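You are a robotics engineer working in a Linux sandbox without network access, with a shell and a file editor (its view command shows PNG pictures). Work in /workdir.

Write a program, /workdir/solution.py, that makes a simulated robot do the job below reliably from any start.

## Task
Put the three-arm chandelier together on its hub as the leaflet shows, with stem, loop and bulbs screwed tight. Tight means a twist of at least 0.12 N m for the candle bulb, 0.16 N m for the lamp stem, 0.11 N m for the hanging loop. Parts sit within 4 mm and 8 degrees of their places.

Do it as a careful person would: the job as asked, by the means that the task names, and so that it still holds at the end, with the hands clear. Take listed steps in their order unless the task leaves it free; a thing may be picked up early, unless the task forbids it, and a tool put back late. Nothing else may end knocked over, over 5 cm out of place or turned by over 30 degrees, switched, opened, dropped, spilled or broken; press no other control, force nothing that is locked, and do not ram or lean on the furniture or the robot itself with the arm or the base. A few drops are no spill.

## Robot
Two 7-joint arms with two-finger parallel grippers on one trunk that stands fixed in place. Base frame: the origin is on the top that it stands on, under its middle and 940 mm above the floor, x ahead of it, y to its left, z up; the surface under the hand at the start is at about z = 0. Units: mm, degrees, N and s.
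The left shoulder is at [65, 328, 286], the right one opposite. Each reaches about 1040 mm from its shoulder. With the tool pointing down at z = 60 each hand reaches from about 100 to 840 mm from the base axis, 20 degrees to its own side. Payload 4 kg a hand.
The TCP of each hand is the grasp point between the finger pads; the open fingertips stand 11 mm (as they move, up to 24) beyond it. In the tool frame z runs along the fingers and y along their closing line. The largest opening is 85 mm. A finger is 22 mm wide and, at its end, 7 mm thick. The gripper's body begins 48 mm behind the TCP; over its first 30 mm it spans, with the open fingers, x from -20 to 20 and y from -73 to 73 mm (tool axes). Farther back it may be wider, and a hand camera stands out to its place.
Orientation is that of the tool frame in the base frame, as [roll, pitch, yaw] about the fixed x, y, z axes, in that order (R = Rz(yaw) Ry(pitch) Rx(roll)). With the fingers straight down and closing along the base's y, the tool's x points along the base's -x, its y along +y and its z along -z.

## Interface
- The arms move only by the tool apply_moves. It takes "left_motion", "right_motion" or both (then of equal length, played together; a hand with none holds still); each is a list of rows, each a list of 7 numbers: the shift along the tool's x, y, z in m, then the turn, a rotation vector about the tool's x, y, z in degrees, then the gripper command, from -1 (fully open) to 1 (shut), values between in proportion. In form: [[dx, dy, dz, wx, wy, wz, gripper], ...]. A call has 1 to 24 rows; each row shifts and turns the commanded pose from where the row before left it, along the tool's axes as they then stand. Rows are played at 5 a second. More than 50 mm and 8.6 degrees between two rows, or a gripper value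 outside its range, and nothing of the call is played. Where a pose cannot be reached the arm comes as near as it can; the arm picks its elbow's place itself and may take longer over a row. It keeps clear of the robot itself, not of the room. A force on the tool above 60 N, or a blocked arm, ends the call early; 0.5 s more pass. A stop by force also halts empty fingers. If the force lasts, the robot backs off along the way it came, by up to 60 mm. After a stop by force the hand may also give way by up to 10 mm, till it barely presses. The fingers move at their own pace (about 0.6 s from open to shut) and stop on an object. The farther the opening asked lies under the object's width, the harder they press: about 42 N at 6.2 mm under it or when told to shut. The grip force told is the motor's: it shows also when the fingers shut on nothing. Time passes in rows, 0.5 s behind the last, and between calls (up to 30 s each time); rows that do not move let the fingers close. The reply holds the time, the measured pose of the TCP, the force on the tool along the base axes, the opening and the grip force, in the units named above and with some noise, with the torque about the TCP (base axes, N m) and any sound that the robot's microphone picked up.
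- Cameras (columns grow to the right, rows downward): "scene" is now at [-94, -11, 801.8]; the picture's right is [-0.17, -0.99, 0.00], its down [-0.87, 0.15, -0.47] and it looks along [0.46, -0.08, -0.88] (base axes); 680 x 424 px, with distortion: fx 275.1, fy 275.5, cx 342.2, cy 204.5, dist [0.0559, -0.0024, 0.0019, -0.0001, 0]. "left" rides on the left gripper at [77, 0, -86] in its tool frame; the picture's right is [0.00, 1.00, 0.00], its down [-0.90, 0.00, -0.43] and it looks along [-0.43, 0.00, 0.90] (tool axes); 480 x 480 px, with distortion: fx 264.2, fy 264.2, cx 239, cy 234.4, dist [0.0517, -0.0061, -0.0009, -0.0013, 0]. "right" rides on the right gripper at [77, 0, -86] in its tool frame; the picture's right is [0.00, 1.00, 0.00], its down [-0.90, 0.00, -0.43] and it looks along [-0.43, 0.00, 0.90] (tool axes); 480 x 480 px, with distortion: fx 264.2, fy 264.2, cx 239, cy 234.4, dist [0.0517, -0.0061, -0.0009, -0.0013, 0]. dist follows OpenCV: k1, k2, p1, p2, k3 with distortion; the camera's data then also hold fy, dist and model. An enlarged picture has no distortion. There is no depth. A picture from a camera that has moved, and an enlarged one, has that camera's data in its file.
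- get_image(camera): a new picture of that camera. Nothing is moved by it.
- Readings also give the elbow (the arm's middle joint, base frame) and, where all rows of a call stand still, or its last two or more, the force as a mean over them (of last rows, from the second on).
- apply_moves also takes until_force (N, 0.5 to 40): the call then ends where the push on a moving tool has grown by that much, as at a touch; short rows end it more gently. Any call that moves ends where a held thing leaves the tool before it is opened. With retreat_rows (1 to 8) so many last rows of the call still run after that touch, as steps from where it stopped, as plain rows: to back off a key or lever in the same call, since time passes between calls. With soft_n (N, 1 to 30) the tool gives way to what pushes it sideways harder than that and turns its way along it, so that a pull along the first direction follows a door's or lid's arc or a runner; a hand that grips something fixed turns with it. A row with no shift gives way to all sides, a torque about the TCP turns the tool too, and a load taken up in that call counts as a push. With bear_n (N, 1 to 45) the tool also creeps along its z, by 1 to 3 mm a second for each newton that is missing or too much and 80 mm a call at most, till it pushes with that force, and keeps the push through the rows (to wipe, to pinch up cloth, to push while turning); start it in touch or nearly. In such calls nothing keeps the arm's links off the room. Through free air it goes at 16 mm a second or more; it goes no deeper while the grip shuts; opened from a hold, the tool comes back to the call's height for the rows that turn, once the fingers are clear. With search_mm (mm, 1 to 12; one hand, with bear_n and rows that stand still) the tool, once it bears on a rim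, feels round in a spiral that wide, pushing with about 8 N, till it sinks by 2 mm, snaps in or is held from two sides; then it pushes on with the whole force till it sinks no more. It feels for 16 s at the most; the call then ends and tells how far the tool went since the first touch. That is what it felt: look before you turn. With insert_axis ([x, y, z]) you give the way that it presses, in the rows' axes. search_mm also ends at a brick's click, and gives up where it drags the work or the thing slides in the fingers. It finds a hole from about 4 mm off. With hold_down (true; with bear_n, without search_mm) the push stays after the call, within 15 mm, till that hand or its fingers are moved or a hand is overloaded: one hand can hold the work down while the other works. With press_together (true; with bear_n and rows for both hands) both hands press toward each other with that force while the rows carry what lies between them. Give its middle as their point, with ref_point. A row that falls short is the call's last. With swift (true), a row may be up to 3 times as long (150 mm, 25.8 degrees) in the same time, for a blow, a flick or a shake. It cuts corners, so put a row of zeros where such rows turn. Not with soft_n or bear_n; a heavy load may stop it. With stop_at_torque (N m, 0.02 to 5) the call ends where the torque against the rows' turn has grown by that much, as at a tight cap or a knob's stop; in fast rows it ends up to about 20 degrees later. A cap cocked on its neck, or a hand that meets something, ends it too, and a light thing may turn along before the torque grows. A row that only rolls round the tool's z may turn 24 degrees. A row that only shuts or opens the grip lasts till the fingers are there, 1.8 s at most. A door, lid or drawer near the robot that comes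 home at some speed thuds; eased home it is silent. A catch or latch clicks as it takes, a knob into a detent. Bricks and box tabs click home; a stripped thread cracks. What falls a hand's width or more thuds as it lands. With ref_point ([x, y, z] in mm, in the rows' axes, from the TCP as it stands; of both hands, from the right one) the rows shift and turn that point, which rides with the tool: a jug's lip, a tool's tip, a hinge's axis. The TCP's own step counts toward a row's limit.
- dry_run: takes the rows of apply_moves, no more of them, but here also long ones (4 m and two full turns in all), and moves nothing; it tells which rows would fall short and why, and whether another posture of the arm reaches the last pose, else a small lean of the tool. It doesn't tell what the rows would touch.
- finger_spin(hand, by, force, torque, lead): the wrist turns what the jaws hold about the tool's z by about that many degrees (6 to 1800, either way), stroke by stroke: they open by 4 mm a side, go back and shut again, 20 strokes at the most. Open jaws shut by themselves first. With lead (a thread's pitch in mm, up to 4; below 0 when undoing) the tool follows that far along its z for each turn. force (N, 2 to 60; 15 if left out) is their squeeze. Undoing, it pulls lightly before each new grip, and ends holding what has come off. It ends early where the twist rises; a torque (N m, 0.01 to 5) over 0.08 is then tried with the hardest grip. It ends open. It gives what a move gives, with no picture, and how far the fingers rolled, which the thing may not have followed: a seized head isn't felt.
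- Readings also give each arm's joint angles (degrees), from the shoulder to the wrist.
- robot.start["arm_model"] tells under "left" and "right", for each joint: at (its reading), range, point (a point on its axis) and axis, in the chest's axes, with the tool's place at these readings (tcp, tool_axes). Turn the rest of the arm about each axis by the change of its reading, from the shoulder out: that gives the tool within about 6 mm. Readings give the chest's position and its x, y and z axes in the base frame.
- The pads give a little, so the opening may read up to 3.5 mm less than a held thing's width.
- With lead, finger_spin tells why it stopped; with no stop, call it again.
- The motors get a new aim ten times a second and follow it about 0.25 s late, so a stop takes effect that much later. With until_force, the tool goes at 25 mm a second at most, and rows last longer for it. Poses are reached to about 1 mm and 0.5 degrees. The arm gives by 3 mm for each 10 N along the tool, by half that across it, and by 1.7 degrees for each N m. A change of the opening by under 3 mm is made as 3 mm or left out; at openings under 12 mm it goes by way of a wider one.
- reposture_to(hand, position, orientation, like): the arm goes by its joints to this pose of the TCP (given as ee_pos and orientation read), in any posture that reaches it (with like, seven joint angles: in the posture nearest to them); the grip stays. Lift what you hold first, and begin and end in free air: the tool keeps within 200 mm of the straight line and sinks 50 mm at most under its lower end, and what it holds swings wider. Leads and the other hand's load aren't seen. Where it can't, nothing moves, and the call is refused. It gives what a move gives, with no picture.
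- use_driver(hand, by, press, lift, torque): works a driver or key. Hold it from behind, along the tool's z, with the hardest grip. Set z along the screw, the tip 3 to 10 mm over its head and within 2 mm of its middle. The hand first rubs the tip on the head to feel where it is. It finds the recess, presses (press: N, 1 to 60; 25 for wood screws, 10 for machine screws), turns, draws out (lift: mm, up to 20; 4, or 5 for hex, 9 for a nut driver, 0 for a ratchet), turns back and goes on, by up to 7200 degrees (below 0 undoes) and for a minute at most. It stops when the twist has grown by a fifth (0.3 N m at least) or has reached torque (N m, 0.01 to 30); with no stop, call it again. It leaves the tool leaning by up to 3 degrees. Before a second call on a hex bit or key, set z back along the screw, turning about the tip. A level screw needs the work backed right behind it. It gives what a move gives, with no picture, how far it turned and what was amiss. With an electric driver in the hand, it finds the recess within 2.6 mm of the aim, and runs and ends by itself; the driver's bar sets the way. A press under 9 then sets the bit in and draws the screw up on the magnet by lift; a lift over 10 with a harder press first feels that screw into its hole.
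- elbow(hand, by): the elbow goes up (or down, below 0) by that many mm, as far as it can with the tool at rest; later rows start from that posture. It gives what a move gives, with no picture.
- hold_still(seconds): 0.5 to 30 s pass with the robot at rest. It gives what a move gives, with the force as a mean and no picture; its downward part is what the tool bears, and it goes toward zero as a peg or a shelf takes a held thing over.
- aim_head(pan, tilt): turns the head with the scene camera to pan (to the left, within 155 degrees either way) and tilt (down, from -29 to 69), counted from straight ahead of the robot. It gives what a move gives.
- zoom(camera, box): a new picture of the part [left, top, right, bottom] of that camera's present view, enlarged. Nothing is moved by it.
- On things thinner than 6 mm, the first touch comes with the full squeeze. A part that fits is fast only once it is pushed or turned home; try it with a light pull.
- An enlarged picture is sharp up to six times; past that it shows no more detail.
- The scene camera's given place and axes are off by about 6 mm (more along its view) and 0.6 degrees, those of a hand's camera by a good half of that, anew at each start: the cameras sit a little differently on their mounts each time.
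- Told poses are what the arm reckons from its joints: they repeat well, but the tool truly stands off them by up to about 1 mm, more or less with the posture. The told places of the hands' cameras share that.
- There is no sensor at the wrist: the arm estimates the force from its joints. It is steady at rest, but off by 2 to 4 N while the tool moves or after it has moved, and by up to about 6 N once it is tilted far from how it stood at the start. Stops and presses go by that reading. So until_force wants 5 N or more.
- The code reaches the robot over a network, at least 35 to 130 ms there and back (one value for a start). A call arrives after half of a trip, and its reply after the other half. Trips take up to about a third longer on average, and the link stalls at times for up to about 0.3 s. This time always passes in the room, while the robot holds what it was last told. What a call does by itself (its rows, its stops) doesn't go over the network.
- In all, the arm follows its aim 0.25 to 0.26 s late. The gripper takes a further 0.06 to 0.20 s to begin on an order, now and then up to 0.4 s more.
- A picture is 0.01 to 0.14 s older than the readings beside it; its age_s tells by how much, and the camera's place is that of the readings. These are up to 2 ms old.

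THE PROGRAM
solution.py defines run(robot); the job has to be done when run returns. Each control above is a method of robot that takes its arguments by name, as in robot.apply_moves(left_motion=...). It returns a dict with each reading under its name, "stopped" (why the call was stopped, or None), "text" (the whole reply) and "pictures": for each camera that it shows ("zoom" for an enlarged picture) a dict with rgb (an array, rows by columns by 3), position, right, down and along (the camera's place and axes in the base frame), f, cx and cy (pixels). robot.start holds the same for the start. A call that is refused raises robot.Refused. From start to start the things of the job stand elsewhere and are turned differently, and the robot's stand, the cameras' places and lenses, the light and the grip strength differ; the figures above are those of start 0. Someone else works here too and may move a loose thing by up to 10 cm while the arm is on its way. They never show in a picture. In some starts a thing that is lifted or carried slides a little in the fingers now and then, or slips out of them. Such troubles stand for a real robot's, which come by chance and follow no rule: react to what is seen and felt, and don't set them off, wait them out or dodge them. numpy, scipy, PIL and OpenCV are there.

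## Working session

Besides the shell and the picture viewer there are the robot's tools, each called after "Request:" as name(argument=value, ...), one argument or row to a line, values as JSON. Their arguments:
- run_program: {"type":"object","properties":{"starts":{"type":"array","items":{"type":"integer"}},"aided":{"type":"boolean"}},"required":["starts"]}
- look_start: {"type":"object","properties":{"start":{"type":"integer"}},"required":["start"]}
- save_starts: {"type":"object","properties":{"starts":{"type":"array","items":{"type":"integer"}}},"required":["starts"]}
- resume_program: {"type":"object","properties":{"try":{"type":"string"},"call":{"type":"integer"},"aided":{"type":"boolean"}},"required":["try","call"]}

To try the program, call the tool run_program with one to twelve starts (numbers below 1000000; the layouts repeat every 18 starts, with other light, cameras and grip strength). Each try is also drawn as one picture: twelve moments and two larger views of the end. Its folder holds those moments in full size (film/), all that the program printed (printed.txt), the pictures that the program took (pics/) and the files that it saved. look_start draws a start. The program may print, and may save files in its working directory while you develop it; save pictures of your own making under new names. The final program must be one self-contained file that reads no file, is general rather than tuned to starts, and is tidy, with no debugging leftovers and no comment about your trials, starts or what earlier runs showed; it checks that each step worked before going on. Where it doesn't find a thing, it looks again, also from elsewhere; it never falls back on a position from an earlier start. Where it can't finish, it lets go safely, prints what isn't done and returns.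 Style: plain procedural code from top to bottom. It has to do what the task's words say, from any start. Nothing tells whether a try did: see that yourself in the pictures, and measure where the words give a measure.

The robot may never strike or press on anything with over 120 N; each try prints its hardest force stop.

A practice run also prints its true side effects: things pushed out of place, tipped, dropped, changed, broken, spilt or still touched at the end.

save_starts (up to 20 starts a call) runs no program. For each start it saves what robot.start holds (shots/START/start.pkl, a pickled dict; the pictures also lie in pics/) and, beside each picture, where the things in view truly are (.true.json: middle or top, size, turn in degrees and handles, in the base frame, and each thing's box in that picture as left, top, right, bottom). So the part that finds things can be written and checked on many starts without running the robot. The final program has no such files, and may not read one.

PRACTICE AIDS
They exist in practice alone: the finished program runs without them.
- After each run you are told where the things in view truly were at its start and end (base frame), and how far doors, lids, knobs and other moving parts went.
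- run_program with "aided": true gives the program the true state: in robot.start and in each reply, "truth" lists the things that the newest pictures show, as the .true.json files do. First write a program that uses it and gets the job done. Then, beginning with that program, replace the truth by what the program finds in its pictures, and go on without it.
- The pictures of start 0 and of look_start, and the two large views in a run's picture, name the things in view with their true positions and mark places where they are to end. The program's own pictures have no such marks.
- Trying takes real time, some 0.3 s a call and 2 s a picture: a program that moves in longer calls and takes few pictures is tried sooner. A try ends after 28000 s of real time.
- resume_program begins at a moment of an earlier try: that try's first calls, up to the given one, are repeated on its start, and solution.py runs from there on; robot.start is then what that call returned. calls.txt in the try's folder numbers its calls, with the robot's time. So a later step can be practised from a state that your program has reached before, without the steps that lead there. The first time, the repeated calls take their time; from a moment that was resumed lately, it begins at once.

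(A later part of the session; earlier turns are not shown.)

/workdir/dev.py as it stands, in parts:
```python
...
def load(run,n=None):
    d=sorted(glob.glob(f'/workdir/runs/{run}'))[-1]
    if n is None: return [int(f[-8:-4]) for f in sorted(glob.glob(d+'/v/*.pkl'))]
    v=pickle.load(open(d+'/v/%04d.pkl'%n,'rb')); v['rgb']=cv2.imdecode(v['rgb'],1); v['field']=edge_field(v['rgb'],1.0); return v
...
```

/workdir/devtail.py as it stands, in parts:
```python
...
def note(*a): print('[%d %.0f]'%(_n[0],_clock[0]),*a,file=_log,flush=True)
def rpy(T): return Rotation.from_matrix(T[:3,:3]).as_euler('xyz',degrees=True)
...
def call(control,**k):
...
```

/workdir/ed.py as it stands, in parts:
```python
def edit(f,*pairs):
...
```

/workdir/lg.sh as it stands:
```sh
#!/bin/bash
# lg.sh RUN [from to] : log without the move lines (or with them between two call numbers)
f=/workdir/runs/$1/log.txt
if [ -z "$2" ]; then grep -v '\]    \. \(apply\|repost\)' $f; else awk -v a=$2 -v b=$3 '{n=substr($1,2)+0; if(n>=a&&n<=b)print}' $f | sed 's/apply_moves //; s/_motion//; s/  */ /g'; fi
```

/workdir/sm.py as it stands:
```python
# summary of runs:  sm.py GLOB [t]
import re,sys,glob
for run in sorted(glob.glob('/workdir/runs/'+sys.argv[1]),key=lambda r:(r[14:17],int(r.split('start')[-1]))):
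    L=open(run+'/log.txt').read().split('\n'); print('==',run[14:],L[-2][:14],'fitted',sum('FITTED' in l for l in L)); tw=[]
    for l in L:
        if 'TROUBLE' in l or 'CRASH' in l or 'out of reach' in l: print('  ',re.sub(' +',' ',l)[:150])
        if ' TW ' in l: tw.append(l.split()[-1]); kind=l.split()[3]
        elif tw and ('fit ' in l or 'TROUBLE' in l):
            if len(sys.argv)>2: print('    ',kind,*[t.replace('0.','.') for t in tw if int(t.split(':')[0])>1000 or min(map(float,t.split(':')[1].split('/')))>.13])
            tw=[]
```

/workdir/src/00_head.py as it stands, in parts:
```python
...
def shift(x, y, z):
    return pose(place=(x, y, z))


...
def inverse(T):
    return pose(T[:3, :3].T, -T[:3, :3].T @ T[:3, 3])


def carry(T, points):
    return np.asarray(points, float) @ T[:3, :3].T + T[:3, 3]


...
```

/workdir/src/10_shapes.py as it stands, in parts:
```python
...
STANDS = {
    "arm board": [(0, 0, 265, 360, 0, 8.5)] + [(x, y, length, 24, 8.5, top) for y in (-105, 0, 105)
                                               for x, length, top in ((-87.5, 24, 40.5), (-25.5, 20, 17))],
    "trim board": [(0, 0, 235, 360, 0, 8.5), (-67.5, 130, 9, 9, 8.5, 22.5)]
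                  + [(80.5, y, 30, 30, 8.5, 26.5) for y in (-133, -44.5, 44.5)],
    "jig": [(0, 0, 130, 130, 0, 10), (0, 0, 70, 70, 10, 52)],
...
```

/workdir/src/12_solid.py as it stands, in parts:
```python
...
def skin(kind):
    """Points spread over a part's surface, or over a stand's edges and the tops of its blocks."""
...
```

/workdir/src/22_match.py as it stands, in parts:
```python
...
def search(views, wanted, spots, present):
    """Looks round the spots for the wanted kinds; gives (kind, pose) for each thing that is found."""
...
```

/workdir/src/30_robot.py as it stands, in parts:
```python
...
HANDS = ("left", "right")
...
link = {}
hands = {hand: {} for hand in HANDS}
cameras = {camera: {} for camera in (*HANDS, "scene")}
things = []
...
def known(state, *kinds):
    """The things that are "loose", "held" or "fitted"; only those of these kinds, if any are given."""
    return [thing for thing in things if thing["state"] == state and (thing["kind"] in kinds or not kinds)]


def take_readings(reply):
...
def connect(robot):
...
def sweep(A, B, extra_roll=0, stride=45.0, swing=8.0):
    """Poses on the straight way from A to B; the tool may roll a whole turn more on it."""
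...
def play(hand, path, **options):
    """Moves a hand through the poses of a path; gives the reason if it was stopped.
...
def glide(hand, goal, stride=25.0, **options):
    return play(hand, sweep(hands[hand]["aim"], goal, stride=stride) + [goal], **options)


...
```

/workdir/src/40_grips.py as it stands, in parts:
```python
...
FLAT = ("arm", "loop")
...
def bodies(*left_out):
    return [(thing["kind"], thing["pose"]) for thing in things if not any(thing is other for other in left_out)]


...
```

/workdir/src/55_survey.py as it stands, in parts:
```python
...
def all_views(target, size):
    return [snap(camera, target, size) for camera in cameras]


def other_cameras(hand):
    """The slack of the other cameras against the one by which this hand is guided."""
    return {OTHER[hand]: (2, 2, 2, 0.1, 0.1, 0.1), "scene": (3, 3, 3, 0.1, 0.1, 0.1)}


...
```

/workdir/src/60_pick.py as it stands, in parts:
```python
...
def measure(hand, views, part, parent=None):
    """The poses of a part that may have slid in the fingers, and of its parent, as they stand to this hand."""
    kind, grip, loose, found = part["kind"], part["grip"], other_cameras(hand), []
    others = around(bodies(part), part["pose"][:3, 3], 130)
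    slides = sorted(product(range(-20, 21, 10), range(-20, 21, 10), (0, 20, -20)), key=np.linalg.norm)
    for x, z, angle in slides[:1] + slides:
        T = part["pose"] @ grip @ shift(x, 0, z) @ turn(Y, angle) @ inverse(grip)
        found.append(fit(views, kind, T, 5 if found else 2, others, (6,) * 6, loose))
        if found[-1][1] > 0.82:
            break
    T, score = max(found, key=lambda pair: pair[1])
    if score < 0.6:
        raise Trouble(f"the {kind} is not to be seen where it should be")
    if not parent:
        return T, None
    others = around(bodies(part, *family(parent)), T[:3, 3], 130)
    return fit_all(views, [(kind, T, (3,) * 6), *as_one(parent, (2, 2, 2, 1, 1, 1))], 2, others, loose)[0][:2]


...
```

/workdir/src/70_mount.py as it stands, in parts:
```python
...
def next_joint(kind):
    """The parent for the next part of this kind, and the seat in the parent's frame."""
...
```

```bash
cd /workdir && python3 sm.py '028_*' | grep -v "reposture_to was" | cut -c1-110; grep -c "reposture_to [lr] {}" runs/028_*/log.txt | tr '\n' ' '; grep -h "reposture_to [lr] {}" runs/028_*/log.txt | sed 's/.*{} \[ *//; s/\].*//' | awk '{print (($2>500||$2<-500)?"rest":"other")}' | sort | uniq -c
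```

```text
== 028_start0 [1133 1152] >  fitted 3
   [295 338] TROUBLE the arm does not go onto its seat
   [361 378] TROUBLE the arm does not go onto its seat
   [374 402] TROUBLE the arm has to be gripped anew
   [556 606] TROUBLE the arm has slid in the fingers
   [640 671] TROUBLE the arm does not go onto its seat
   [713 733] TROUBLE the cover has slid in the fingers
   [714 733] TROUBLE the cover slipped out of the fingers
   [777 784] TROUBLE no loose cover is to be seen
   [837 844] TROUBLE no loose cover is to be seen
   [897 916] TROUBLE no loose cover is to be seen
   [955 968] TROUBLE no loose cover is to be seen
   [1015 1032] TROUBLE no loose cover is to be seen
   [1075 1098] TROUBLE no loose cover is to be seen
   [1133 1152] TROUBLE no hand can get at the cover
   [1133 1152] TROUBLE no hand can get at the cover
   [1133 1152] TROUBLE no hand can get at the cover
   [1133 1152] TROUBLE no hand can get at the cover
   [1133 1152] TROUBLE no hand can get at the cover
   [1133 1152] TROUBLE no hand can get at the cover
== 028_start1 [1375 1738]    fitted 15
   [694 854] TROUBLE the sleeve is no longer where it was
== 028_start3 [1831 2224]    fitted 15
   [324 345] TROUBLE the arm does not go onto its seat
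   [415 397] TROUBLE the arm does not go onto its seat
   [465 430] TROUBLE the arm does not go onto its seat
   [476 452] TROUBLE the arm has to be gripped anew
   [772 773] TROUBLE the stem has to be gripped anew
   [861 862] TROUBLE the stem has slid in the fingers
   [873 882] TROUBLE the stem has to be gripped anew
== 028_start4 [1339 1822]    fitted 15
   [539 696] TROUBLE the loop has slid in the fingers
   [1212 1620] TROUBLE the bulb has slid in the fingers
   [1224 1635] TROUBLE the bulb has slid in the fingers
== 028_start5 [1449 1858]    fitted 15
   [611 806] TROUBLE the cup slipped out of the fingers
   [710 907] TROUBLE the cup has slid in the fingers
   [726 922] TROUBLE the cup has slid in the fingers
   [1145 1428] TROUBLE the bulb is no longer where it was
   [1346 1693] TROUBLE the bulb has slid in the fingers
== 028_start6 [1418 1852]    fitted 15
   [172 228] TROUBLE the arm has slid in the fingers
   [596 732] TROUBLE the loop has slid in the fingers
   [679 881] TROUBLE the fingers missed the cup
== 028_start7 [1354 1757]    fitted 15
   [314 370] TROUBLE the arm has slid in the fingers
== 028_start8 [1290 1803]    fitted 15
   [219 278] TROUBLE the arm has slid in the fingers
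   [1064 1424] TROUBLE the bulb has slid in the fingers
== 028_start9 [1339 1810]    fitted 15
   [683 924] TROUBLE the cup does not go onto its seat
== 028_start10 [1538 1979]    fitted 15
   [219 285] TROUBLE the arm has slid in the fingers
   [302 374] TROUBLE the arm has slid in the fingers
   [320 400] TROUBLE the arm has to be gripped anew
   [479 569] TROUBLE the fingers missed the cover
   [858 1102] TROUBLE the cup has slid in the fingers
== 028_start11 [1812 2145]    fitted 15
   [183 229] TROUBLE the arm has slid in the fingers
   [322 355] TROUBLE the arm does not go onto its seat
   [409 410] TROUBLE the arm does not go onto its seat
   [569 551] TROUBLE the left arm cannot bring the cover to its seat
   [590 551] TROUBLE the left arm cannot bring the cover to its seat
   [599 573] TROUBLE the cover has to be gripped anew
   [700 675] . apply_moves l {'left_motion': 19} [358.2 91.7 290.1] F [-0.2 1.5 -1.3] M [-0.47 -0.21 0.05] w 5
   [700 675] TROUBLE the left arm did not arrive: it fell short
   [711 697] TROUBLE the cover has to be gripped anew
   [790 779] TROUBLE the fingers missed the cover
== 028_start12 [1580 2077]    fitted 15
   [555 695] TROUBLE the loop has to be gripped anew
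   [672 835] TROUBLE the loop has slid in the fingers
   [760 979] TROUBLE the fingers missed the cup
runs/028_start0/log.txt:22 runs/028_start1/log.txt:16 runs/028_start10/log.txt:19 runs/028_start11/log.txt:24 runs/028_start12/log.txt:20 runs/028_start3/log.txt:26 runs/028_start4/log.txt:16 runs/028_start5/log.txt:19 runs/028_start6/log.txt:16 runs/028_start7/log.txt:15 runs/028_start8/log.txt:12 runs/028_start9/log.txt:16      81 other
    140 rest
```

```bash
cd /workdir && for a in "6 674 680" "10 474 480" "11 785 791" "12 755 761"; do set -- $a; echo == $1; ./lg.sh 028_start$1 $2 $3 | grep -v "look_closely 3 \(arm\|bulb\|trim\|sleeve\|loop\|stem\|jig\)" | cut -c1-190; done; sed -n '251,254p' runs/028_start0/calls.txt | cut -c1-200
```

```text
== 6
[674 872] . r {'right': 3} [ 310.5 -195.8 101.2] F [ 0. -0.8 1. ] M [0.08 0.13 0.05] w 66.5 g 0.0 j7 -45.2 
[675 872] fit pick 1.5 cup 1.04 d0.7/0.1 [ 310.3 -196.5 14.9] err [ 0.3 -0.5 -0.1] tilt 0
[676 876] . r {'right': 15, 'until_force': 8} [ 310.7 -196.4 31. ] F [-1.5 -1. 1.5] M [ 0.29 -0.12 0.22] w 66.5 g 0.1 j7 -44.2 
[677 878] . r {'right': 1} [ 310.8 -197.5 32.4] F [-1.6 -0.6 2.5] M [-0.11 0. 0.09] w 0.0 g 29.6 j7 -43.6 
[678 879] . r {'right': 1} [ 310.8 -196.7 31.2] F [-1.3 -0.5 0.4] M [ 0.18 -0.04 0.09] w 66.5 g 0.0 j7 -43.5 
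[679 881] . r {'right': 6} [ 310.4 -196.3 151.5] F [-1.4 0.1 0.1] M [ 0.07 -0.18 0.12] w 66.5 g 0.1 j7 -44.7 
[679 881] TROUBLE the fingers missed the cup
[679 881] > add_part cup cpu 115
[679 881] > survey cpu 115
== 10
[474 559] . l {'left': 4} [403.4 149.8 99.7] F [ 0.2 -1.5 1.2] M [0.21 0.03 0.02] w 72.0 g 0.1 j7 -146.9 
[475 559] fit pick 1.5 cover 1.07 d0.3/0.1 [403.6 149.7 16.3] err [-0.4 0.7 -0.7] tilt 0
[476 563] . l {'left': 16, 'until_force': 8} [403.1 149.5 29.6] F [-1.7 -1.5 0.7] M [ 0.2 -0.21 0.03] w 72.0 g 0.1 j7 -142.0 
[477 565] . l {'left': 1} [404.3 149.7 32.4] F [-0.5 1.1 6.8] M [ 0.15 0.02 -0.03] w 0.0 g 27.0 j7 -142.6 
[478 567] . l {'left': 1} [404.2 149.6 32.6] F [-1.9 -0.3 0.7] M [ 0.08 -0.21 -0.03] w 72.0 g 0.0 j7 -142.5 
[479 569] . l {'left': 6} [402.6 149.8 149.9] F [-1.3 -0.8 -0.7] M [ 0.03 -0.23 -0.1 ] w 72.0 g 0.1 j7 -151.0 
[479 569] TROUBLE the fingers missed the cover
[479 569] > add_part cover cpu 65
[479 569] > survey cpu 65
== 11
[785 772] . l {'left': 16, 'until_force': 8} [259.5 153. 40.6] F [-3.2 2.1 2.8] M [-0.23 -0.83 0.16] w 70.7 g 0.6 j7 42.2 stopped in row 15 (left hand): the force on the tool changed by as m
[786 773] . l {'left': 2} [259.4 153.1 45.9] F [-0.9 1.2 0.2] M [-0.17 -0.43 0.15] w 70.7 g 0.2 j7 42.5 
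[787 774] . l {'left': 5, 'until_force': 8} [258.9 153.1 29. ] F [-1.5 1.1 -0.3] M [-0.41 -0.44 0.02] w 70.7 g 0.1 j7 42.0 
[788 776] . l {'left': 1} [259.9 152.6 32.8] F [-2.2 0.9 8.8] M [-0.25 -0.31 0.09] w 0.0 g 21.8 j7 42.1 
[789 778] . l {'left': 1} [259.9 152.5 33. ] F [-0.8 0.5 0.3] M [-0.35 -0.31 0.13] w 72.4 g 0.1 j7 42.1 
[790 779] . l {'left': 6} [259.5 154.2 149.4] F [-0.2 0.1 -0.2] M [-0.16 -0.15 0.31] w 72.4 g 0.0 j7 47.1 
[790 779] TROUBLE the fingers missed the cover
[790 779] > add_part cover cpu 106
[790 779] > survey cpu 106
== 12
[755 970] . r {'right': 4} [ 422.2 -178.3 101.3] F [ 0.5 -0.2 -0.7] M [ 0.14 -0.05 0.07] w 66.5 g 0.1 j7 32.7 
[756 970] fit pick 1.5 cup 0.99 d0.5/0.2 [ 422.1 -178.9 14.7] err [ 0.1 -0.9 -0.3] tilt 0
[757 974] . r {'right': 16, 'until_force': 8} [ 422.4 -178.6 31.2] F [0.9 1.2 1.2] M [ 0.14 -0.11 0.05] w 66.5 g 0.1 j7 33.4 
[758 976] . r {'right': 1} [ 422.3 -177.8 32.3] F [0.2 0.4 3.1] M [ 0.25 -0.04 -0.09] w 0.0 g 19.7 j7 33.1 
[759 977] . r {'right': 1} [ 422. -178.5 30.5] F [ 2.5 0.4 -0.8] M [-0.04 0.11 0.24] w 66.5 g 0.0 j7 33.4 
[760 979] . r {'right': 6} [ 421.7 -178.4 151.8] F [ 0. 0.3 -2.3] M [ 0.18 -0.04 0.04] w 66.5 g 0.2 j7 31.3 
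[760 979] TROUBLE the fingers missed the cup
[760 979] > add_part cup cpu 111
[760 979] > survey cpu 111
251 312.6 s apply_moves
252 312.7 s zoom
253 312.8 s zoom
254 312.8 s zoom
```

```bash
cd /workdir && for a in "6 680 760 cup" "10 480 560 cover" "11 791 860 cover" "12 761 830 cup"; do set -- $a; echo == $1; ./lg.sh 028_start$1 $2 $3 | grep "THING $4" | cut -c1-190; done; ./lg.sh 028_start0 690 714 | grep -v "look_closely" | cut -c1-170;  ./lg.sh 028_start9 640 690 | grep -v "fit measure 2 cup [0-9. d/]*\[" | cut -c1-170 | head -24
```

```text
== 6
[744 938] THING cup loose [ 477. -300. 15.] err [ 0.2 -1.2 -0.4] tilt 0
[744 938] THING cup loose [ 168. -128. 10.] err [ 0.7 -1. -0.8] tilt 13
[744 938] THING cup loose [ 322. -286. 15.] err [ 0. -1.6 -0.4] tilt 0
== 10
[544 622] THING cover loose [365. 102. 15.] err [-1.9 0.7 -2.4] tilt 0
== 11
[852 828] THING cover loose [296. 195. 16.] err [ 0.7 0.7 -0.7] tilt 0
== 12
[823 1030] THING cup loose [ 283. -216. 15.] err [ 0. -0.9 -0.2] tilt 0
[823 1030] THING cup loose [ 192. -139. 13.] err [ 0.1 -1.9 -1.4] tilt 20
[823 1030] THING cup loose [ 371. -198. 15.] err [-0.2 -1.6 -0.3] tilt 0
[691 716] . l {'left': 16} [357.6 290.9 290. ] F [-0.6 -1.1 0.1] M [ 0.32 -0.13 0.28] w 56.0 g 38.2 j7 -41.7 
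[692 718] . reposture_to l {} [357.6 291.7 290.2] F [-0.3 -1.2 0.2] M [ 0.23 -0.14 0.12] w 56.0 g 38.6 j7 -38.0 
[692 718] > follow_lamp left cpu 111
[695 718] fit follow_lamp 4 jig 1.01 d0.1/0.0 [356.4 2.4 26.4] 
[695 718] fit follow_lamp 2.0 jig 1.01 d0.1/0.0 [356.4 2.4 26.5] 
[698 718] fit follow_lamp 4 hub 0.91 d1.2/0.1 arm 1.15 d1.2/0.1 arm 1.15 d1.2/0.1 arm 1.06 d1.3/0.1 [357.9 2.4 87.8] r[-0.2 -0.2 0.6] s[-2.8 -0.2 3.5]
[698 718] > bring_over left cpu 112
[700 724] . l {'left': 22} [358.1 2.3 258.8] F [-1.1 -0.1 -0.9] M [-0.02 -0.18 0.18] w 56.0 g 38.4 j7 12.1 
[701 725] . l {'left': 4} [358. 2.4 167.8] F [-1.2 -1.3 -0.8] M [ 0.02 -0.03 0.15] w 56.0 g 38.7 j7 10.9 
[701 725] > insert left cpu 112
[704 725] fit measure 2 cover 1.11 d0.9/1.0 [358.1 1.7 154.1] err [-0.9 0.7 -0.9] tilt 0 r[-0.9 -0.8 1.7] s[-1. 1.1 -0.3]
[704 725] fit measure 2 cover 1.03 d1.1/1.1 hub 0.87 d1.3/0.4 arm 1.04 d1.4/0.4 arm 1.15 d1.3/0.4 [358.3 1.3 154.9] err [-0.7 0.3 -0.1] tilt 0 r[-0.6 -0.3 1.4] s[-2. 1.5 
[705 728] . l {'left': 5} [357.1 4.4 149.6] F [-0.8 1.3 0. ] M [-0.34 -0.07 0.2 ] w 56.0 g 38.9 j7 10.7 
[708 728] fit measure 2 cover 1.07 d1.3/1.0 [357.1 4.2 135.8] err [-0.9 1.2 -1.2] tilt 0 r[-0.8 -0.6 1.6] s[-1.1 0.9 -0.3]
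[708 728] fit measure 2 cover 1.05 d0.3/0.1 hub 0.89 d2.0/0.2 arm 1.13 d2.0/0.2 arm 1.19 d2.0/0.2 [357.1 4. 136.1] err [-0.9 1. -0.9] tilt 0 r[ 0.8 -0.2 1.6] s[-2.3 0.7 4
[709 730] . l {'left': 6, 'until_force': 6} [356.6 4.3 137. ] F [-0.3 -1.1 -0.3] M [ 0.16 -0.33 0.01] w 36.4 g 2.6 j7 10.9 stopped in row 6 (left hand): the held thing le
[712 730] fit measure 2 cover 0.21 d6.4/4.2 [360.1 -0.9 120.8] err [ 3.1 -2.9 22.8] tilt 0 r[ 1.3 -0.8 -0. ] s[ 1.3 -1.4 0.1]
[712 730] fit measure 5 cover 0.40 d11.9/1.8 [346.3 3.5 118.1] err [-10.7 1.5 20.1] tilt 0 r[0.4 1.5 0.3] s[-2.2 -0.8 -1.2]
[712 730] fit measure 5 cover 0.40 d12.1/1.8 [346.2 3.8 117.8] err [-10.8 1.8 19.8] tilt 0 r[0.5 1.3 0.2] s[-2.3 -0.6 -1.3]
[712 730] fit measure 5 cover 0.12 d8.2/0.7 [351.7 7.4 128. ] err [-5.3 5.4 30. ] tilt 0 r[-0.5 -0.9 -0.1] s[ 0.1 -1.4 -0.1]
[712 730] fit measure 5 cover 1.04 d15.4/0.6 [356.1 2.8 98.1] err [-0.9 0.8 0.1] tilt 0 r[-1. 0.1 0.4] s[-0.9 0.4 0. ]
[712 730] fit measure 2 cover 1.04 d0.3/0.3 hub 0.93 d1.7/0.7 arm 1.15 d1.9/0.7 arm 1.16 d1.6/0.7 [356. 2.9 97.9] err [-1. 0.9 -0.1] tilt 0 r[ 0.1 -0.2 0.4] s[-2.9 0.3 5.
[713 733] . l {'left': 8, 'until_force': 12} [356.2 4.9 167.6] F [-0.6 0.1 -7. ] M [-0.01 -0.2 -0.21] w 9.6 g 41.6 j7 11.2 
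[713 733] TROUBLE the cover has slid in the fingers
[713 733] > add_part cover cpu 114
[713 733] > mount left cpu 114
[714 733] TROUBLE the cover slipped out of the fingers
[714 733] > add_part cover cpu 114
[714 733] > survey cpu 114
[640 886] fit look_closely 3 trim board 1.36 d1.6/0.2 [ 357.1 -372.1 11.6] err [ 1.1 -1.1 -1.4] tilt 0
[640 886] fit look_closely 3 cup 1.16 d1.4/0.3 [ 460.9 -464. 13.1] err [ 1.9 -0. -1.9] tilt 0
[640 886] fit look_closely 3 bulb 1.07 d2.1/0.4 [ 398.9 -410.1 23.6] err [ 1.9 -0.1 -2.4] tilt 90
[640 886] fit look_closely 3 sleeve 0.95 d1.1/0.2 [ 344. -354.9 29.3] err [ 2. -0.9 -2.7] tilt 0
[640 886] > choose_pick cpu 89
[641 886] PLAN cup right cost 0.7 lean 1 slant 0 tip [0. 0. 2.] w 52 66 at [ 460. -464. 31.]
[642 887] . r {'right': 3} [ 459. -464.2 150.8] F [0.1 0.3 0.2] M [ 0.02 0.06 -0.03] w 66.5 g 0.1 j7 -136.3 
[643 889] . r {'right': 4} [ 459.6 -463.5 100.6] F [ 0.3 -1.2 0.8] M [ 0.33 0.04 -0.06] w 66.5 g 0.0 j7 -132.1 
[644 889] fit pick 1.5 cup 1.03 d1.1/0.3 [ 460.1 -464.1 13.7] err [ 1.1 -0.1 -1.3] tilt 0
[645 892] . r {'right': 15, 'until_force': 8} [ 460.6 -463.7 30.6] F [-0.7 1.1 1. ] M [-0.13 -0.17 0.11] w 66.5 g 0.1 j7 -125.0 
[646 894] . r {'right': 1} [ 460.7 -463.6 30.8] F [-1.1 0.5 1. ] M [-0.03 -0.24 0.11] w 49.9 g 34.0 j7 -125.0 
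[647 895] . r {'right': 4} [ 460.8 -463.8 46.1] F [ 0. 0.7 -1.3] M [ 0.04 -0.1 -0.11] w 49.9 g 34.2 j7 -126.6 
[648 897] . r {'right': 5} [ 459.1 -463.6 166.9] F [-0.8 -1.1 0. ] M [ 0.22 -0.19 -0.06] w 49.9 g 34.1 j7 -138.0 
[648 897] > mount right cpu 89
[650 902] . r {'right': 23} [ 356.9 -386.9 289.9] F [-3.7 2. -0.1] M [ 0.1 -0.45 -0.43] w 49.9 g 34.3 j7 -23.0 
[650 902] > follow_lamp right cpu 89
[653 902] fit follow_lamp 4 jig 1.00 d0.1/0.0 [357.3 -96.8 26.1] 
[653 902] fit follow_lamp 2.0 jig 1.00 d0.0/0.0 [357.3 -96.8 26.2] 
[656 902] fit follow_lamp 4 arm 1.22 d0.9/0.8 [395. -39. 101.] err [-1. 1. 0.] tilt 0 l[ 0. -0. -1.7] s[0.3 0.5 2.6]
[656 902] > bring_over right cpu 90
[658 908] . r {'right': 23} [420.1 -1.9 288.5] F [-0.4 -0.4 1.2] M [ 0.19 -0.02 -0.07] w 49.9 g 33.9 j7 6.1 
[659 910] . r {'right': 4} [419.8 -1.5 191.1] F [-0.7 -0.6 0.8] M [ 0.14 -0.1 -0.23] w 49.9 g 33.9 j7 6.7 
[659 910] > insert right cpu 90
[662 910] fit measure 2 cup 0.89 d0.1/0.1 arm 1.31 d1.7/0.3 [420.2 -0.6 174.1] err [ 0.2 0.4 -1.9] tilt 1 l[ 0.3 -1.3 -2.1] s[-0.2 1. 2.7]
```

```bash
cd /workdir && ./lg.sh 028_start9 663 712 | grep -v "fit measure 2 cup [0-9. d/]*\[" | cut -c1-150 | grep -v "follow_lamp" | head -26; grep -h -A1 "held thing" runs/028_*/log.txt | cut -c1-250; ./lg.sh 028_start5 608 613 | cut -c1-170
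```

```text
[663 912] . r {'right': 5} [421.2 -2.5 172.3] F [-0.6 -0.4 0.8] M [ 0.09 -0.2 -0.04] w 49.9 g 33.3 j7 7.0 
[666 912] fit measure 2 cup 0.90 d0.1/0.0 arm 1.26 d2.0/0.1 [421.2 -1.6 155.1] err [ 0.2 1.4 -1.9] tilt 0 l[ 0.4 -1.3 -1.9] s[-0.4 1.1 2.3]
[667 914] . r {'right': 6, 'until_force': 6} [420.6 -2.5 160.2] F [ 0.7 0.7 -0.6] M [-0.06 0.05 -0.01] w 49.9 g 34.3 j7 7.0 
[670 914] fit measure 2 cup 0.89 d0.1/0.1 arm 1.21 d1.6/0.1 [420.9 -1.7 142.9] err [ 0.9 1.3 -2.1] tilt 0 l[ 0.7 -1.3 -1.8] s[-0.1 0.9 2.9]
[671 916] . r {'right': 17, 'until_force': 6} [421.1 -1.7 149.8] F [-2.8 -2.1 1.5] M [ 0.44 -0.37 0.02] w 49.9 g 33.6 j7 7.0 stopped in row 6 (right h
[674 916] fit measure 2 cup 0.88 d0.0/0.1 arm 1.15 d1.6/0.3 [421.3 -1.5 132.7] err [ 0.3 0.5 -1.3] tilt 0 l[ 0.5 -1.2 -1. ] s[-0.1 0.6 2.8]
[675 918] . r {'right': 14, 'until_force': 9} [420.9 -0.7 149. ] F [-1.7 0. 2.8] M [ 0.14 -0.05 -0.09] w 49.9 g 33.5 j7 7.1 stopped in row 5 (right ha
[678 918] fit measure 2 cup 0.92 d0.0/0.0 arm 1.13 d2.0/1.2 [421.1 0.1 131.7] err [ 0.1 1.1 -1.3] tilt 1 l[ 0.5 -1.4 -1. ] s[0. 0.7 1.3]
[679 921] . r {'right': 14, 'until_force': 14} [421.3 0.9 147.3] F [-1.1 1.2 4.4] M [ 0.09 -0.01 -0.04] w 49.9 g 34.2 j7 7.6 stopped in row 6 (right h
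[682 921] fit measure 2 cup 0.87 d0.1/0.1 arm 1.09 d2.3/2.1 [421.4 1.4 130.3] err [ 0.4 0.4 -1.7] tilt 1 l[ 0.6 -1.2 -1.1] s[0. 0.7 1.2]
[683 924] . r {'right': 10, 'until_force': 12} [420.3 -0.7 189.7] F [0.6 0.3 0.3] M [ 0.01 0.13 -0.11] w 49.9 g 33.7 j7 7.2 
[683 924] TROUBLE the cup does not go onto its seat
[683 924] > add_part cup cpu 92
[683 924] > mount right cpu 92
[685 929] . r {'right': 22} [ 356.4 -387.7 350.3] F [-2.5 0.7 -1.1] M [ 0.31 -0.31 -0.23] w 49.9 g 33.7 j7 -31.1 
[686 930] . r {'right': 4} [ 356.7 -386.2 288.6] F [-1.7 0.5 -1. ] M [ 0.26 -0.23 -0.18] w 49.9 g 33.6 j7 -23.9 
[692 930] > bring_over right cpu 92
[694 937] . r {'right': 23} [419.4 -1.1 287.6] F [-1.5 -0.4 0. ] M [ 0.08 -0.19 -0.12] w 49.9 g 33.9 j7 5.9 
[695 938] . r {'right': 4} [419. -1.7 190.8] F [-0.3 0.3 0.1] M [ 0.14 -0.12 -0.01] w 49.9 g 33.0 j7 6.1 
[695 938] > insert right cpu 92
[698 938] fit measure 2 cup 0.89 d0.0/0.0 arm 1.27 d2.2/0.4 [419.2 -1.1 173.6] err [ 0.2 0.9 -1.4] tilt 0 l[ 0.4 -1.5 -1.8] s[-0.1 1. 2.1]
[699 940] . r {'right': 5} [419.4 -1.4 171.7] F [ 0.2 0.2 -0.1] M [0.16 0.07 0.05] w 49.9 g 33.5 j7 6.4 
[702 940] fit measure 2 cup 0.89 d0.0/0.0 arm 1.25 d2.2/0.3 [420.1 -0.6 154.8] err [ 1.1 0.4 -1.2] tilt 1 l[ 0.7 -1.1 -1.7] s[-0.3 0.7 1.8]
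[703 942] . r {'right': 6, 'until_force': 6} [419.2 -1.7 159.7] F [-0.3 -0.5 0.9] M [0.15 0. 0.14] w 49.9 g 33.7 j7 6.4 
[706 942] fit measure 2 cup 0.91 d0.1/0.1 arm 1.17 d1.6/0.2 [419.5 -0.8 143. ] err [ 0.5 1.2 -1. ] tilt 1 l[ 0.7 -1.2 -1.7] s[-0.2 0.8 2.3]
[707 945] . r {'right': 17, 'until_force': 6} [419.9 -0.6 147.4] F [-0.9 -0.3 -0.2] M [ 0.12 0. -0.04] w 49.9 g 33.3 j7 7.4 stopped in row 8 (right ha
[709 730]    . apply_moves l {'left_motion': 6, 'until_force': 6} [356.6   4.3 137. ] F [-0.3 -1.1 -0.3] M [ 0.16 -0.33  0.01] w 36.4 g 2.6 j7 10.9 stopped in row 6 (left hand): the held thing left the tool; the commanded pose is now the  
[712 730]   fit measure 2 cover 0.21 d6.4/4.2 [360.1  -0.9 120.8] err [ 3.1 -2.9 22.8] tilt 0 r[ 1.3 -0.8 -0. ] s[ 1.3 -1.4  0.1]
--
[610 803]    . apply_moves r {'right_motion': 4} [ 304.8 -172.6   46.3] F [-0.9  2.1 -2. ] M [-0.22 -0.08  0.01] w 29.7 g 2.6 j7 -22.9 stopped in row 4 (right hand): the held thing left the tool; the commanded pose is now the 
[611 806]    . apply_moves r {'right_motion': 2} [ 305.7 -171.7  150.6] F [0.  3.5 1.3] M [-0.37  0.01  0.23] w 0.0 g 22.7 j7 -16.9  
[608 800] . r {'right': 15, 'until_force': 8} [ 305.3 -172.8 31.2] F [-1.4 2. 2.2] M [-0.26 -0.28 0.12] w 66.0 g 0.0 j7 -23.5 
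[609 802] . r {'right': 1} [ 305.3 -172.8 31.6] F [-0.1 1.6 0.6] M [-0.21 -0.1 0.1 ] w 51.7 g 33.7 j7 -23.4 
[610 803] . r {'right': 4} [ 304.8 -172.6 46.3] F [-0.9 2.1 -2. ] M [-0.22 -0.08 0.01] w 29.7 g 2.6 j7 -22.9 stopped in row 4 (right hand): the held thing left the tool; 
[611 806] . r {'right': 2} [ 305.7 -171.7 150.6] F [0. 3.5 1.3] M [-0.37 0.01 0.23] w 0.0 g 22.7 j7 -16.9 
[611 806] TROUBLE the cup slipped out of the fingers
[611 806] > add_part cup cpu 69
[611 806] > survey cpu 69
[613 809] . r {'right': 16} [ 380.9 -519.5 400.2] F [-1.4 3.4 -1. ] M [-0.43 -0.29 0.05] w 0.0 g 22.8 j7 34.1 
```

```bash
cd /workdir && cat > ins.py <<'E'
# per insert: the touches (row count/force, S = stopped)
import re,sys,glob,collections
R=collections.defaultdict(list)
for run in sorted(glob.glob('/workdir/runs/'+sys.argv[1])):
    cur=None
    for l in open(run+'/log.txt'):
        if '> add_part' in l: kind=l.split()[4]
        if '> insert' in l: cur=[]; R[kind].append(cur)
        elif '] >' in l or 'TROUBLE' in l or 'FITTED' in l: cur=None
        m=re.search(r"'(until_force|bear_n)': (\d+)",l)
        if cur is not None and m: cur.append(m[1][0]+m[2]+('S' if 'stopped' in l else ''))
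for k,v in R.items(): print(k,collections.Counter(' '.join(c) for c in v).most_common())
E
python3 ins.py '028_*'; grep -o "stopped in row 6 (left hand): the held.*" -r runs/028_start0/*.txt | head -2; ls runs/028_start0
```

```text
arm [('u6 u6', 26), ('u6S u6 u6', 5), ('u6S u6S u6S u6S u6S u6S u12', 3), ('u6S u6S u6 u6', 3), ('u12', 2), ('u6S u6 u6S u6S u6S u6S u12', 1), ('u6S u6S u6S u6S u6S u6 u12', 1), ('u6S u6S u6S u6 u6', 1), ('u6 u6 u12', 1), ('u6S u6S u6S u12', 1), ('u6S u6S u6S u6S u6S u12', 1), ('u6S u6S u6 u6S u9 u14 u12', 1), ('u6 u6 u9', 1)]
cover [('u6 u6', 11), ('u6S u12', 1)]
stem [('u6 u6', 9), ('u6 u6S', 1), ('u6S u6 u6S', 1)]
loop [('u6 u6', 10), ('u12', 2), ('u6 u6S', 1)]
cup [('u6 u6', 30), ('u12', 3), ('u6 u6S u9', 2), ('u6 u6S', 1), ('u6 u6S u9S u14S u12', 1)]
sleeve [('u6 u6', 29), ('u6 u6S u9', 3), ('u6 u6 u6 u9', 1)]
bulb [('u6', 19), ('u6 u6', 14)]
runs/028_start0/log.txt:stopped in row 6 (left hand): the held thing left the tool; the commanded pose is now the  
calls.txt
film
film.png
log.txt
printed.txt
solution.py
v
```

```bash
cd /workdir && cat ed.py build.sh; sed -n '276,279p' runs/028_start11/calls.txt; ./lg.sh 028_start11 274 278 | cut -c1-100; sed -n '594,600p' runs/028_start0/calls.txt;  ./lg.sh 028_start0 596 596 | cut -c1-100; ls exp* tmp/*.py | tr '\n' ' '
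```

```text
def edit(f,*pairs):
    f='/workdir/'+f; s=open(f).read()
    for a,b in zip(pairs[::2],pairs[1::2]):
        if isinstance(a,tuple):
            i=s.index(a[0]); j=s.index(a[1],i+1) if a[1] else len(s); s=s[:i]+b+s[j:]
        else:
            assert a in s,(f,a); s=s.replace(a,b,1)
    open(f,'w').write(s)
#!/bin/bash
# build.sh            -> final;   build.sh dev [exp.py] -> with logging
cd /workdir; cat src/*.py > solution.py
if [ -n "$1" ]; then cat devtail.py >> solution.py; shift; for f in "$@"; do cat $f >> solution.py; done; fi
python3 -c "import ast;ast.parse(open('/workdir/solution.py').read())"
276 328.3 s zoom
277 328.4 s zoom
278 330.4 s apply_moves
279 330.5 s zoom
[274 328] . r {'right': 5} [336.1 3.6 134.8] F [ 0.8 -0.1 -0.5] M [ 0.05 -0.03 0.11] w 14.0 g 31.7 j
[277 328] fit measure 2 arm 1.04 d1.2/0.7 [288.7 3.6 126.3] err [ 1.7 -1.4 -1.7] tilt 1 l[ 0.5 -1.3 
[277 328] fit measure 2 arm 1.04 d1.0/0.6 hub 0.98 d1.1/0.4 arm 1.08 d1.3/0.4 [288.3 3.9 127.3] err 
[278 330] . r {'right': 6, 'until_force': 6} [336.5 3. 126.4] F [ 0.5 -0.6 -0.1] M [ 0.04 -0.05 0.12
594 643.1 s zoom
595 643.2 s zoom
596 645.3 s apply_moves
597 645.5 s zoom
598 645.5 s zoom
599 645.6 s zoom
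600 647.6 s apply_moves
[596 645] . r {'right': 6, 'until_force': 6} [367.8 -17.3 126.2] F [1.8 0.1 0.6] M [-0.3 0.26 0.21] 
exp0.py exp1.py exp2.py exp3.py tmp/a.py tmp/b.py tmp/c.py 
```

```bash
cd /workdir && python3 - <<'E'
from ed import edit
edit('src/60_pick.py',
'''as they stand to this hand."""
    kind, grip, loose, found = part["kind"], part["grip"], other_cameras(hand), []
''','''as they stand to this hand.

    A flat part that is held for fitting can only turn in the plane of the pads.
    """
    kind, grip, loose, found = part["kind"], part["grip"], other_cameras(hand), []
    slack = (5, 5, 5, 0.02, 5, 0.02) if parent and kind in FLAT and part["state"] == "held" else (5,) * 6
''',
'others, (6,) * 6, loose))','others, slack, loose))',
'[(kind, T, (3,) * 6), *as_one','[(kind, T, slack), *as_one')
E
cat >> devtail.py <<'E'
def restore(robot,run,n):
    connect(robot); H,Th,C=_pk.load(open('/workdir/runs/%s/v/%04d.pkl'%(run,n),'rb'))['state']
    for h in HANDS: hands[h].update(H[h])
    things[:]=Th
    for c in cameras: cameras[c].update(C[c])
    link.update(hub=known('fitted','hub')[0],surveys=1,fresh=False,stale=False)
    link['area']=ConvexHull(np.concatenate([carry(T, skin(k))[:, :2] for k,T in bodies() if k in STANDS])).equations
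    take_readings(robot.start); _n[0]=n
E
cat > exp4.py <<'E'
def run(robot):
    t=robot.start['clock']
    run,n,hand=('028_start11',277,'right') if t<500 else ('028_start0',595,'right')
    restore(robot,run,n); part=hands[hand]['load']; parent,seat=next_joint('arm'); clear=19.2
    def look():
        T,base=measure(hand,all_views(part['pose'][:3,3]+5*Z,130),part,parent); part.update(pose=T,grip=inverse(T)@hands[hand]['tool']); return T,base
    for off in [(0,0),(0.8,0),(0,0.8),(-.8,0),(0,-.8),(1.2,1.2),(-1.5,0)]:
        for method in ('u12','search'):
            for hs in ([clear+14,clear+10,clear+7],):
                T,base=look(); goals=[base@seat@shift(0,0,h)@part['grip'] for h in hs]
                play(hand,sweep(hands[hand]['aim'],goals[0],stride=4)+goals[1:]+goals[-1:])
            T,base=look()
            hs=np.arange(clear+3,clear-10,-2) if method=='u12' else [clear+3,clear+1]
            goals=[base@seat@shift(*off,h)@part['grip'] for h in hs]
            st=play(hand,sweep(hands[hand]['aim'],goals[0],stride=8)+goals[1:]+goals[-1:],until_force=12); txt=''
            if method=='search':
                r=call('apply_moves',**{hand+'_motion':[[0,0,0,0,0,0,1]]*2},bear_n=10,search_mm=3); hands[hand]['aim']=hands[hand]['tool']
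                txt=str(r['stopped'])+' '.join(l for l in r['text'].split('\n') if not l.startswith(_STD))
            F=hands[hand]['force']; T,base=look(); e=inverse(base@seat)@T
            note('RES',off,method,'S' if st else '-',e[:3,3].round(1),'F',F,'grip',part['grip'][:3,3].round(1),rpy(part['grip'])[1].round(1),'hub',base[:3,3].round(1),txt[:330])
            up=max(clear+7-e[2,3],0); glide(hand,shift(0,0,up)@hands[hand]['aim'],3,until_force=12)
E
./build.sh dev exp4.py
```

```text
(no output)
```

Request:
resume_program(
  try="028_start11",
  call=277,
  aided=true,
)

```text
start 11: the program crashed; ended at 328 s after 0 calls; force stops 0; side effects: pl arm is still touched; picture: runs/029_start11/film.png
truly, at the start (base frame, mm): lamp arm middle [200.0, 220.0, 19.0], turned 105.0 degrees; drip cup middle [219.0, -189.0, 15.0], turned -94.0 degrees; candle sleeve middle [314.0, -379.0, 32.0], turned -50.0 degrees; lamp arm middle [445.0, 299.0, 23.0], turned 96.0 degrees; drip cup middle [380.0, -185.0, 15.0], turned 88.0 degrees; candle sleeve middle [202.0, -269.0, 32.0], turned 55.0 degrees; lamp arm middle [351.0, 110.0, 17.0], turned 153.0 degrees; drip cup middle [310.0, -273.0, 15.0], turned -169.0 degrees; candle sleeve middle [482.0, -380.0, 32.0], turned -90.0 degrees; hub cover middle [189.0, 118.0, 14.0], turned 140.0 degrees; candle bulb middle [294.0, -113.0, 17.0], turned 176.0 degrees; candle bulb middle [397.0, -296.0, 27.0], turned 138.0 degrees; candle bulb middle [173.0, -351.0, 26.0], turned 159.0 degrees; lamp stem middle [514.0, -259.0, 25.0], turned -131.0 degrees; hanging loop middle [527.0, -160.0, 13.0], turned 96.0 degrees; lamp hub middle [357.0, 2.0, 73.0], turned -92.0 degrees
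truly, at the end (base frame, mm): lamp arm middle [200.0, 220.0, 19.0], turned 105.0 degrees; drip cup middle [219.0, -189.0, 15.0], turned -94.0 degrees; candle sleeve middle [314.0, -379.0, 32.0], turned -50.0 degrees; lamp arm middle [287.0, 5.0, 128.0], turned 179.0 degrees; drip cup middle [380.0, -185.0, 15.0], turned 88.0 degrees; lamp arm middle [395.0, 62.0, 100.0], turned 58.0 degrees; drip cup middle [310.0, -273.0, 15.0], turned -169.0 degrees; candle sleeve middle [482.0, -380.0, 32.0], turned -90.0 degrees; hub cover middle [189.0, 118.0, 14.0], turned 140.0 degrees; candle bulb middle [294.0, -113.0, 17.0], turned 176.0 degrees; candle bulb middle [397.0, -296.0, 27.0], turned 138.0 degrees; lamp stem middle [514.0, -259.0, 25.0], turned -131.0 degrees; hanging loop middle [527.0, -160.0, 13.0], turned 96.0 degrees; lamp hub middle [357.0, 2.0, 73.0], turned -92.0 degrees; lamp jig middle [357.0, 2.0, 26.0], turned -92.0 degrees; lamp arm board middle [338.0, 246.0, 20.0], turned -96.0 degrees
truly, parts that move: kettle lid turns from 0 (shut) to 82 (open) degrees: -0 at the start, -0 to -0 on the way, -0 at the end
Traceback (most recent call last):
  File "solution.py", line 1790, in run
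    restore(robot,run,n); part=hands[hand]['load']; parent,seat=next_joint('arm'); clear=19.2
    ~~~~~~~^^^^^^^^^^^^^
  File "solution.py", line 1780, in restore
    connect(robot); H,Th,C=_pk.load(open('/workdir/runs/%s/v/%04d.pkl'%(run,n),'rb'))['state']
    ~~~~~~~^^^^^^^
  File "solution.py", line 748, in connect
    picture = robot.start["pictures"][camera]
              ~~~~~~~~~~~~~~~~~~~~~~~^^^^^^^^
KeyError: 'left'
```

```bash
cd /workdir && python3 - <<'E'
from ed import edit
edit('devtail.py',"    connect(robot); H,Th,C=","    link['robot']=robot; H,Th,C=")
edit('exp4.py',"t=robot.start['clock']","t=robot.hold_still(seconds=0.5)['clock']")
E
./build.sh dev exp4.py
```

```text
(no output)
```

Request:
resume_program(
  try="028_start11",
  call=277,
  aided=true,
)

```text
start 11: the program ran to its end; ended at 466 s after 176 calls; force stops 0; side effects: pl arm is still touched; picture: runs/030_start11/film.png
truly, at the start (base frame, mm): lamp arm middle [200.0, 220.0, 19.0], turned 105.0 degrees; drip cup middle [219.0, -189.0, 15.0], turned -94.0 degrees; candle sleeve middle [314.0, -379.0, 32.0], turned -50.0 degrees; lamp arm middle [445.0, 299.0, 23.0], turned 96.0 degrees; drip cup middle [380.0, -185.0, 15.0], turned 88.0 degrees; candle sleeve middle [202.0, -269.0, 32.0], turned 55.0 degrees; lamp arm middle [351.0, 110.0, 17.0], turned 153.0 degrees; drip cup middle [310.0, -273.0, 15.0], turned -169.0 degrees; candle sleeve middle [482.0, -380.0, 32.0], turned -90.0 degrees; hub cover middle [189.0, 118.0, 14.0], turned 140.0 degrees; candle bulb middle [294.0, -113.0, 17.0], turned 176.0 degrees; candle bulb middle [397.0, -296.0, 27.0], turned 138.0 degrees; candle bulb middle [173.0, -351.0, 26.0], turned 159.0 degrees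; lamp stem middle [514.0, -259.0, 25.0], turned -131.0 degrees; hanging loop middle [527.0, -160.0, 13.0], turned 96.0 degrees; lamp hub middle [357.0, 2.0, 73.0], turned -92.0 degrees
truly, at the end (base frame, mm): lamp arm middle [200.0, 220.0, 19.0], turned 105.0 degrees; drip cup middle [219.0, -189.0, 15.0], turned -94.0 degrees; candle sleeve middle [314.0, -379.0, 32.0], turned -50.0 degrees; lamp arm middle [286.0, 2.0, 128.0], turned 178.0 degrees; drip cup middle [380.0, -185.0, 15.0], turned 88.0 degrees; candle sleeve middle [202.0, -269.0, 32.0], turned 55.0 degrees; lamp arm middle [393.0, 60.0, 100.0], turned 58.0 degrees; drip cup middle [310.0, -273.0, 15.0], turned -169.0 degrees; candle sleeve middle [482.0, -380.0, 32.0], turned -90.0 degrees; hub cover middle [189.0, 118.0, 14.0], turned 140.0 degrees; candle bulb middle [294.0, -113.0, 17.0], turned 176.0 degrees; candle bulb middle [397.0, -296.0, 27.0], turned 138.0 degrees; candle bulb middle [173.0, -351.0, 26.0], turned 159.0 degrees; lamp stem middle [514.0, -259.0, 25.0], turned -131.0 degrees; hanging loop middle [527.0, -160.0, 13.0], turned 96.0 degrees; lamp hub middle [356.0, 0.0, 73.0], turned -92.0 degrees
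```

```bash
cd /workdir && grep RES runs/030*/log.txt | sed 's/  */ /g' | cut -c1-400
```

```text
[288 335] RES (0, 0) u12 S [-0.6 0.6 17.6] F [ 1.1 -0.6 0.5] grip [ 3. -0.8 26.9] 0.5 hub [358.1 2.1 80.9] 
[301 346] RES (0, 0) search - [-0.4 1.4 -1. ] F [ 0.2 -0.7 1.7] grip [ 2.8 -0.7 25.8] 0.6 hub [357.7 1.7 81.5] stopped in row 2 (right hand): it sank and bears again, or is held from two sides; the commanded pose is now the measured onethe right tool went since the first touch: [0.0, -2.9, -20.3] stopped in row 2 (right hand): it sank and bears again, or is held from two sides; the commanded pose 
[313 354] RES (0.8, 0) u12 S [ 0.1 -1. 18.7] F [1. 0. 0.] grip [ 3.1 -0.7 26.4] 0.9 hub [358.1 1.8 81.1] 
[326 366] RES (0.8, 0) search - [-0.4 1.4 -0.8] F [-0.6 -1.3 0.9] grip [ 2.4 -0.9 25.3] 0.4 hub [357.6 1.4 81.5] stopped in row 2 (right hand): it sank and bears again, or is held from two sides; the commanded pose is now the measured onethe right tool went since the first touch: [0.7, -2.0, -20.1] stopped in row 2 (right hand): it sank and bears again, or is held from two sides; the commanded pos
[338 374] RES (0, 0.8) u12 S [-0.3 1. 17. ] F [ 0. -1. 0.3] grip [ 2.8 -0.6 26.1] 0.2 hub [358. 1.8 81.1] 
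[351 383] RES (0, 0.8) search - [-0.2 1.1 -0.8] F [ 0.4 -1.1 1.1] grip [ 2.6 -0.7 25.5] 0.2 hub [357.9 2.1 81.5] stopped in row 2 (right hand): it sank and bears again, or is held from two sides; the commanded pose is now the measured onethe right tool went since the first touch: [-0.1, -0.1, -18.9] stopped in row 2 (right hand): it sank and bears again, or is held from two sides; the commanded po
[363 391] RES (-0.8, 0) u12 S [-0.5 -0.6 18.7] F [ 0.8 -2. 1.1] grip [ 3.1 -0.8 26.1] 0.2 hub [358.4 2.2 81.1] 
[376 402] RES (-0.8, 0) search - [ 0.1 0.9 -0.8] F [ 0.5 -0.2 2.2] grip [ 2.2 -0.6 25.4] 0.1 hub [357.2 2.3 81.3] stopped in row 2 (right hand): it sank and bears again, or is held from two sides; the commanded pose is now the measured onethe right tool went since the first touch: [-2.6, -1.3, -20.1] stopped in row 2 (right hand): it sank and bears again, or is held from two sides; the commanded p
[388 410] RES (0, -0.8) u12 S [-0.3 -1.3 18.6] F [ 0.4 -0.5 1.2] grip [ 3.4 -0.6 25.8] 0.3 hub [358.1 2.2 81.1] 
[401 421] RES (0, -0.8) search - [-0.3 0.9 -1.6] F [0.9 0.5 2. ] grip [ 3.5 -0.8 25.8] 1.1 hub [357.1 1.9 81.4] stopped in row 2 (right hand): it sank and bears again, or is held from two sides; the commanded pose is now the measured onethe right tool went since the first touch: [-0.8, -2.2, -20.0] stopped in row 2 (right hand): it sank and bears again, or is held from two sides; the commanded pos
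[413 429] RES (1.2, 1.2) u12 - [0. 1.2 9.7] F [ 1. -0.9 -0.1] grip [ 3.1 -0.5 25.7] 0.7 hub [357.6 2.3 81.1] 
[426 443] RES (1.2, 1.2) search - [-0.1 1.2 -0.7] F [ 0.7 -1.3 0.9] grip [ 2.6 -0.7 24.8] 0.2 hub [356.5 -0.6 81.4] stopped in row 2 (right hand): it sank and bears again, or is held from two sides; the commanded pose is now the measured onethe right tool went since the first touch: [-0.9, -3.5, 0.0] stopped in row 2 (right hand): it sank and bears again, or is held from two sides; the commanded p
[438 451] RES (-1.5, 0) u12 S [-2. 0.1 18.7] F [ 1.1 -1. 1.1] grip [ 3.1 -0.7 25.5] 0.2 hub [356.8 -0.1 80.8] 
[451 462] RES (-1.5, 0) search - [ 0.2 0.9 -0.8] F [ 1.5 -0.9 2.1] grip [ 2.6 -0.6 24.8] -0.2 hub [356.4 -0.4 81.1] stopped in row 2 (right hand): it sank and bears again, or is held from two sides; the commanded pose is now the measured onethe right tool went since the first touch: [-2.6, -2.1, -20.2] stopped in row 2 (right hand): it sank and bears again, or is held from two sides; the commanded
```

```bash
cd /workdir && python3 sm.py '028_*' t | grep -v "TROUBLE\|==\|apply" | sed 's/^ *//' | sort | awk '{k=$1; if(k!="bulb"||++n%2)print}' | cut -c1-200
```

```text
bulb 1035:.23/-.02 1041:.16/.01 1050:-.07/.02 1086:.45/.59 1089:.41/.56
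bulb 1047:.15/.26 1050:.09/.00 1053:.22/.02 1065:.16/.00 1119:.20/.14 1122:.14/.05 1128:.28/.21
bulb 1050:-.02/.09 1056:.28/.03 1068:.18/.37 1086:.66/.65 1089:.64/.59
bulb 1050:-.04/-.03 1098:.25/.34 1104:.25/.34
bulb 1050:-.04/-.07 1062:.15/.18 1080:.15/.17 1083:.48/.52
bulb 1050:-.07/-.01 1068:.21/.14 1071:.15/.15
bulb 1050:-.11/-.09 1062:.24/.06 1074:.18/.23 1086:.22/.34
bulb 1050:.01/.01 1068:.19/.12 1074:.20/.23 1083:.27/.26
bulb 1050:.02/.02 1086:.25/.33 1089:.23/.17
bulb 1050:.03/-.07 1068:.26/.10 1074:.24/.31 1077:.21/.27
bulb 1050:.05/-.04 1062:.18/.07 1074:.20/.20 1077:.21/.27
bulb 1050:.05/.08 1062:.18/.11 1068:.17/.11 1074:.38/.21 1077:.29/.26
bulb 1050:.07/-.03 1062:.15/.10 1068:.18/.06 1086:.54/.53 1089:.45/.43
bulb 1050:.07/.16 1080:.20/.07 1092:.19/.13 1098:.52/.41 1101:.86/.93
bulb 1050:.08/.12 1068:.21/.01 1074:.20/.00 1086:.18/.08 1092:.17/.14 1098:.25/.19 1101:.19/.25
bulb 1050:.11/.01 1074:.22/.18 1077:.15/.16
bulb 150:.15/.14 1050:-.07/.02 1074:.17/.18 1077:.17/.25
loop 1053:.14/-.01 1077:.17/.19 1080:.17/.17
loop 1059:.15/.05 1071:.23/.11 1077:.14/.09 1080:.19/.14 1083:.19/.31
loop 1071:.14/.14 1077:.14/.18
loop 1071:.14/.15 1074:.14/.17
loop 1071:.14/.30 1074:.14/.09 1077:.16/.20
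loop 1077:.14/.24 1080:.07/.06 1083:.42/.36
loop 1077:.17/.26 1083:.20/.27
loop 1080:.07/.16 1086:.34/.33 1089:.59/.51
loop 1080:.09/.04 1086:.42/.51 1089:.57/.54
loop 1080:.09/.08 1086:.26/.25 1089:.27/.43
loop 1080:.17/.24 1083:.33/.30
stem 1047:-.01/.16 1095:.36/.21 1098:.27/.31
stem 1050:-.08/.07 1110:.34/.36 1113:.55/.50
stem 1050:-.24/-.05 1104:.20/.20 1107:.37/.29
stem 1050:.01/.03 1098:.32/.29 1101:.37/.37
stem 1050:.05/.01 1098:.18/.19 1101:.28/.36
stem 1050:.07/.01 1104:.28/.32 1107:.24/.25
stem 1050:.07/.09 1086:.22/.10 1092:.28/.15 1098:.26/.23 1101:.27/.28
stem 1050:.09/.10 1092:.32/.11 1098:.22/.17 1104:.27/.19 1107:.28/.30
stem 1050:.09/.11 1098:.24/.27 1104:.24/.35
stem 1050:.10/.02 1098:.27/.25 1101:.35/.33
stem 150:.16/.14 1050:.17/.11 1104:.26/.30 1107:.47/.40
```

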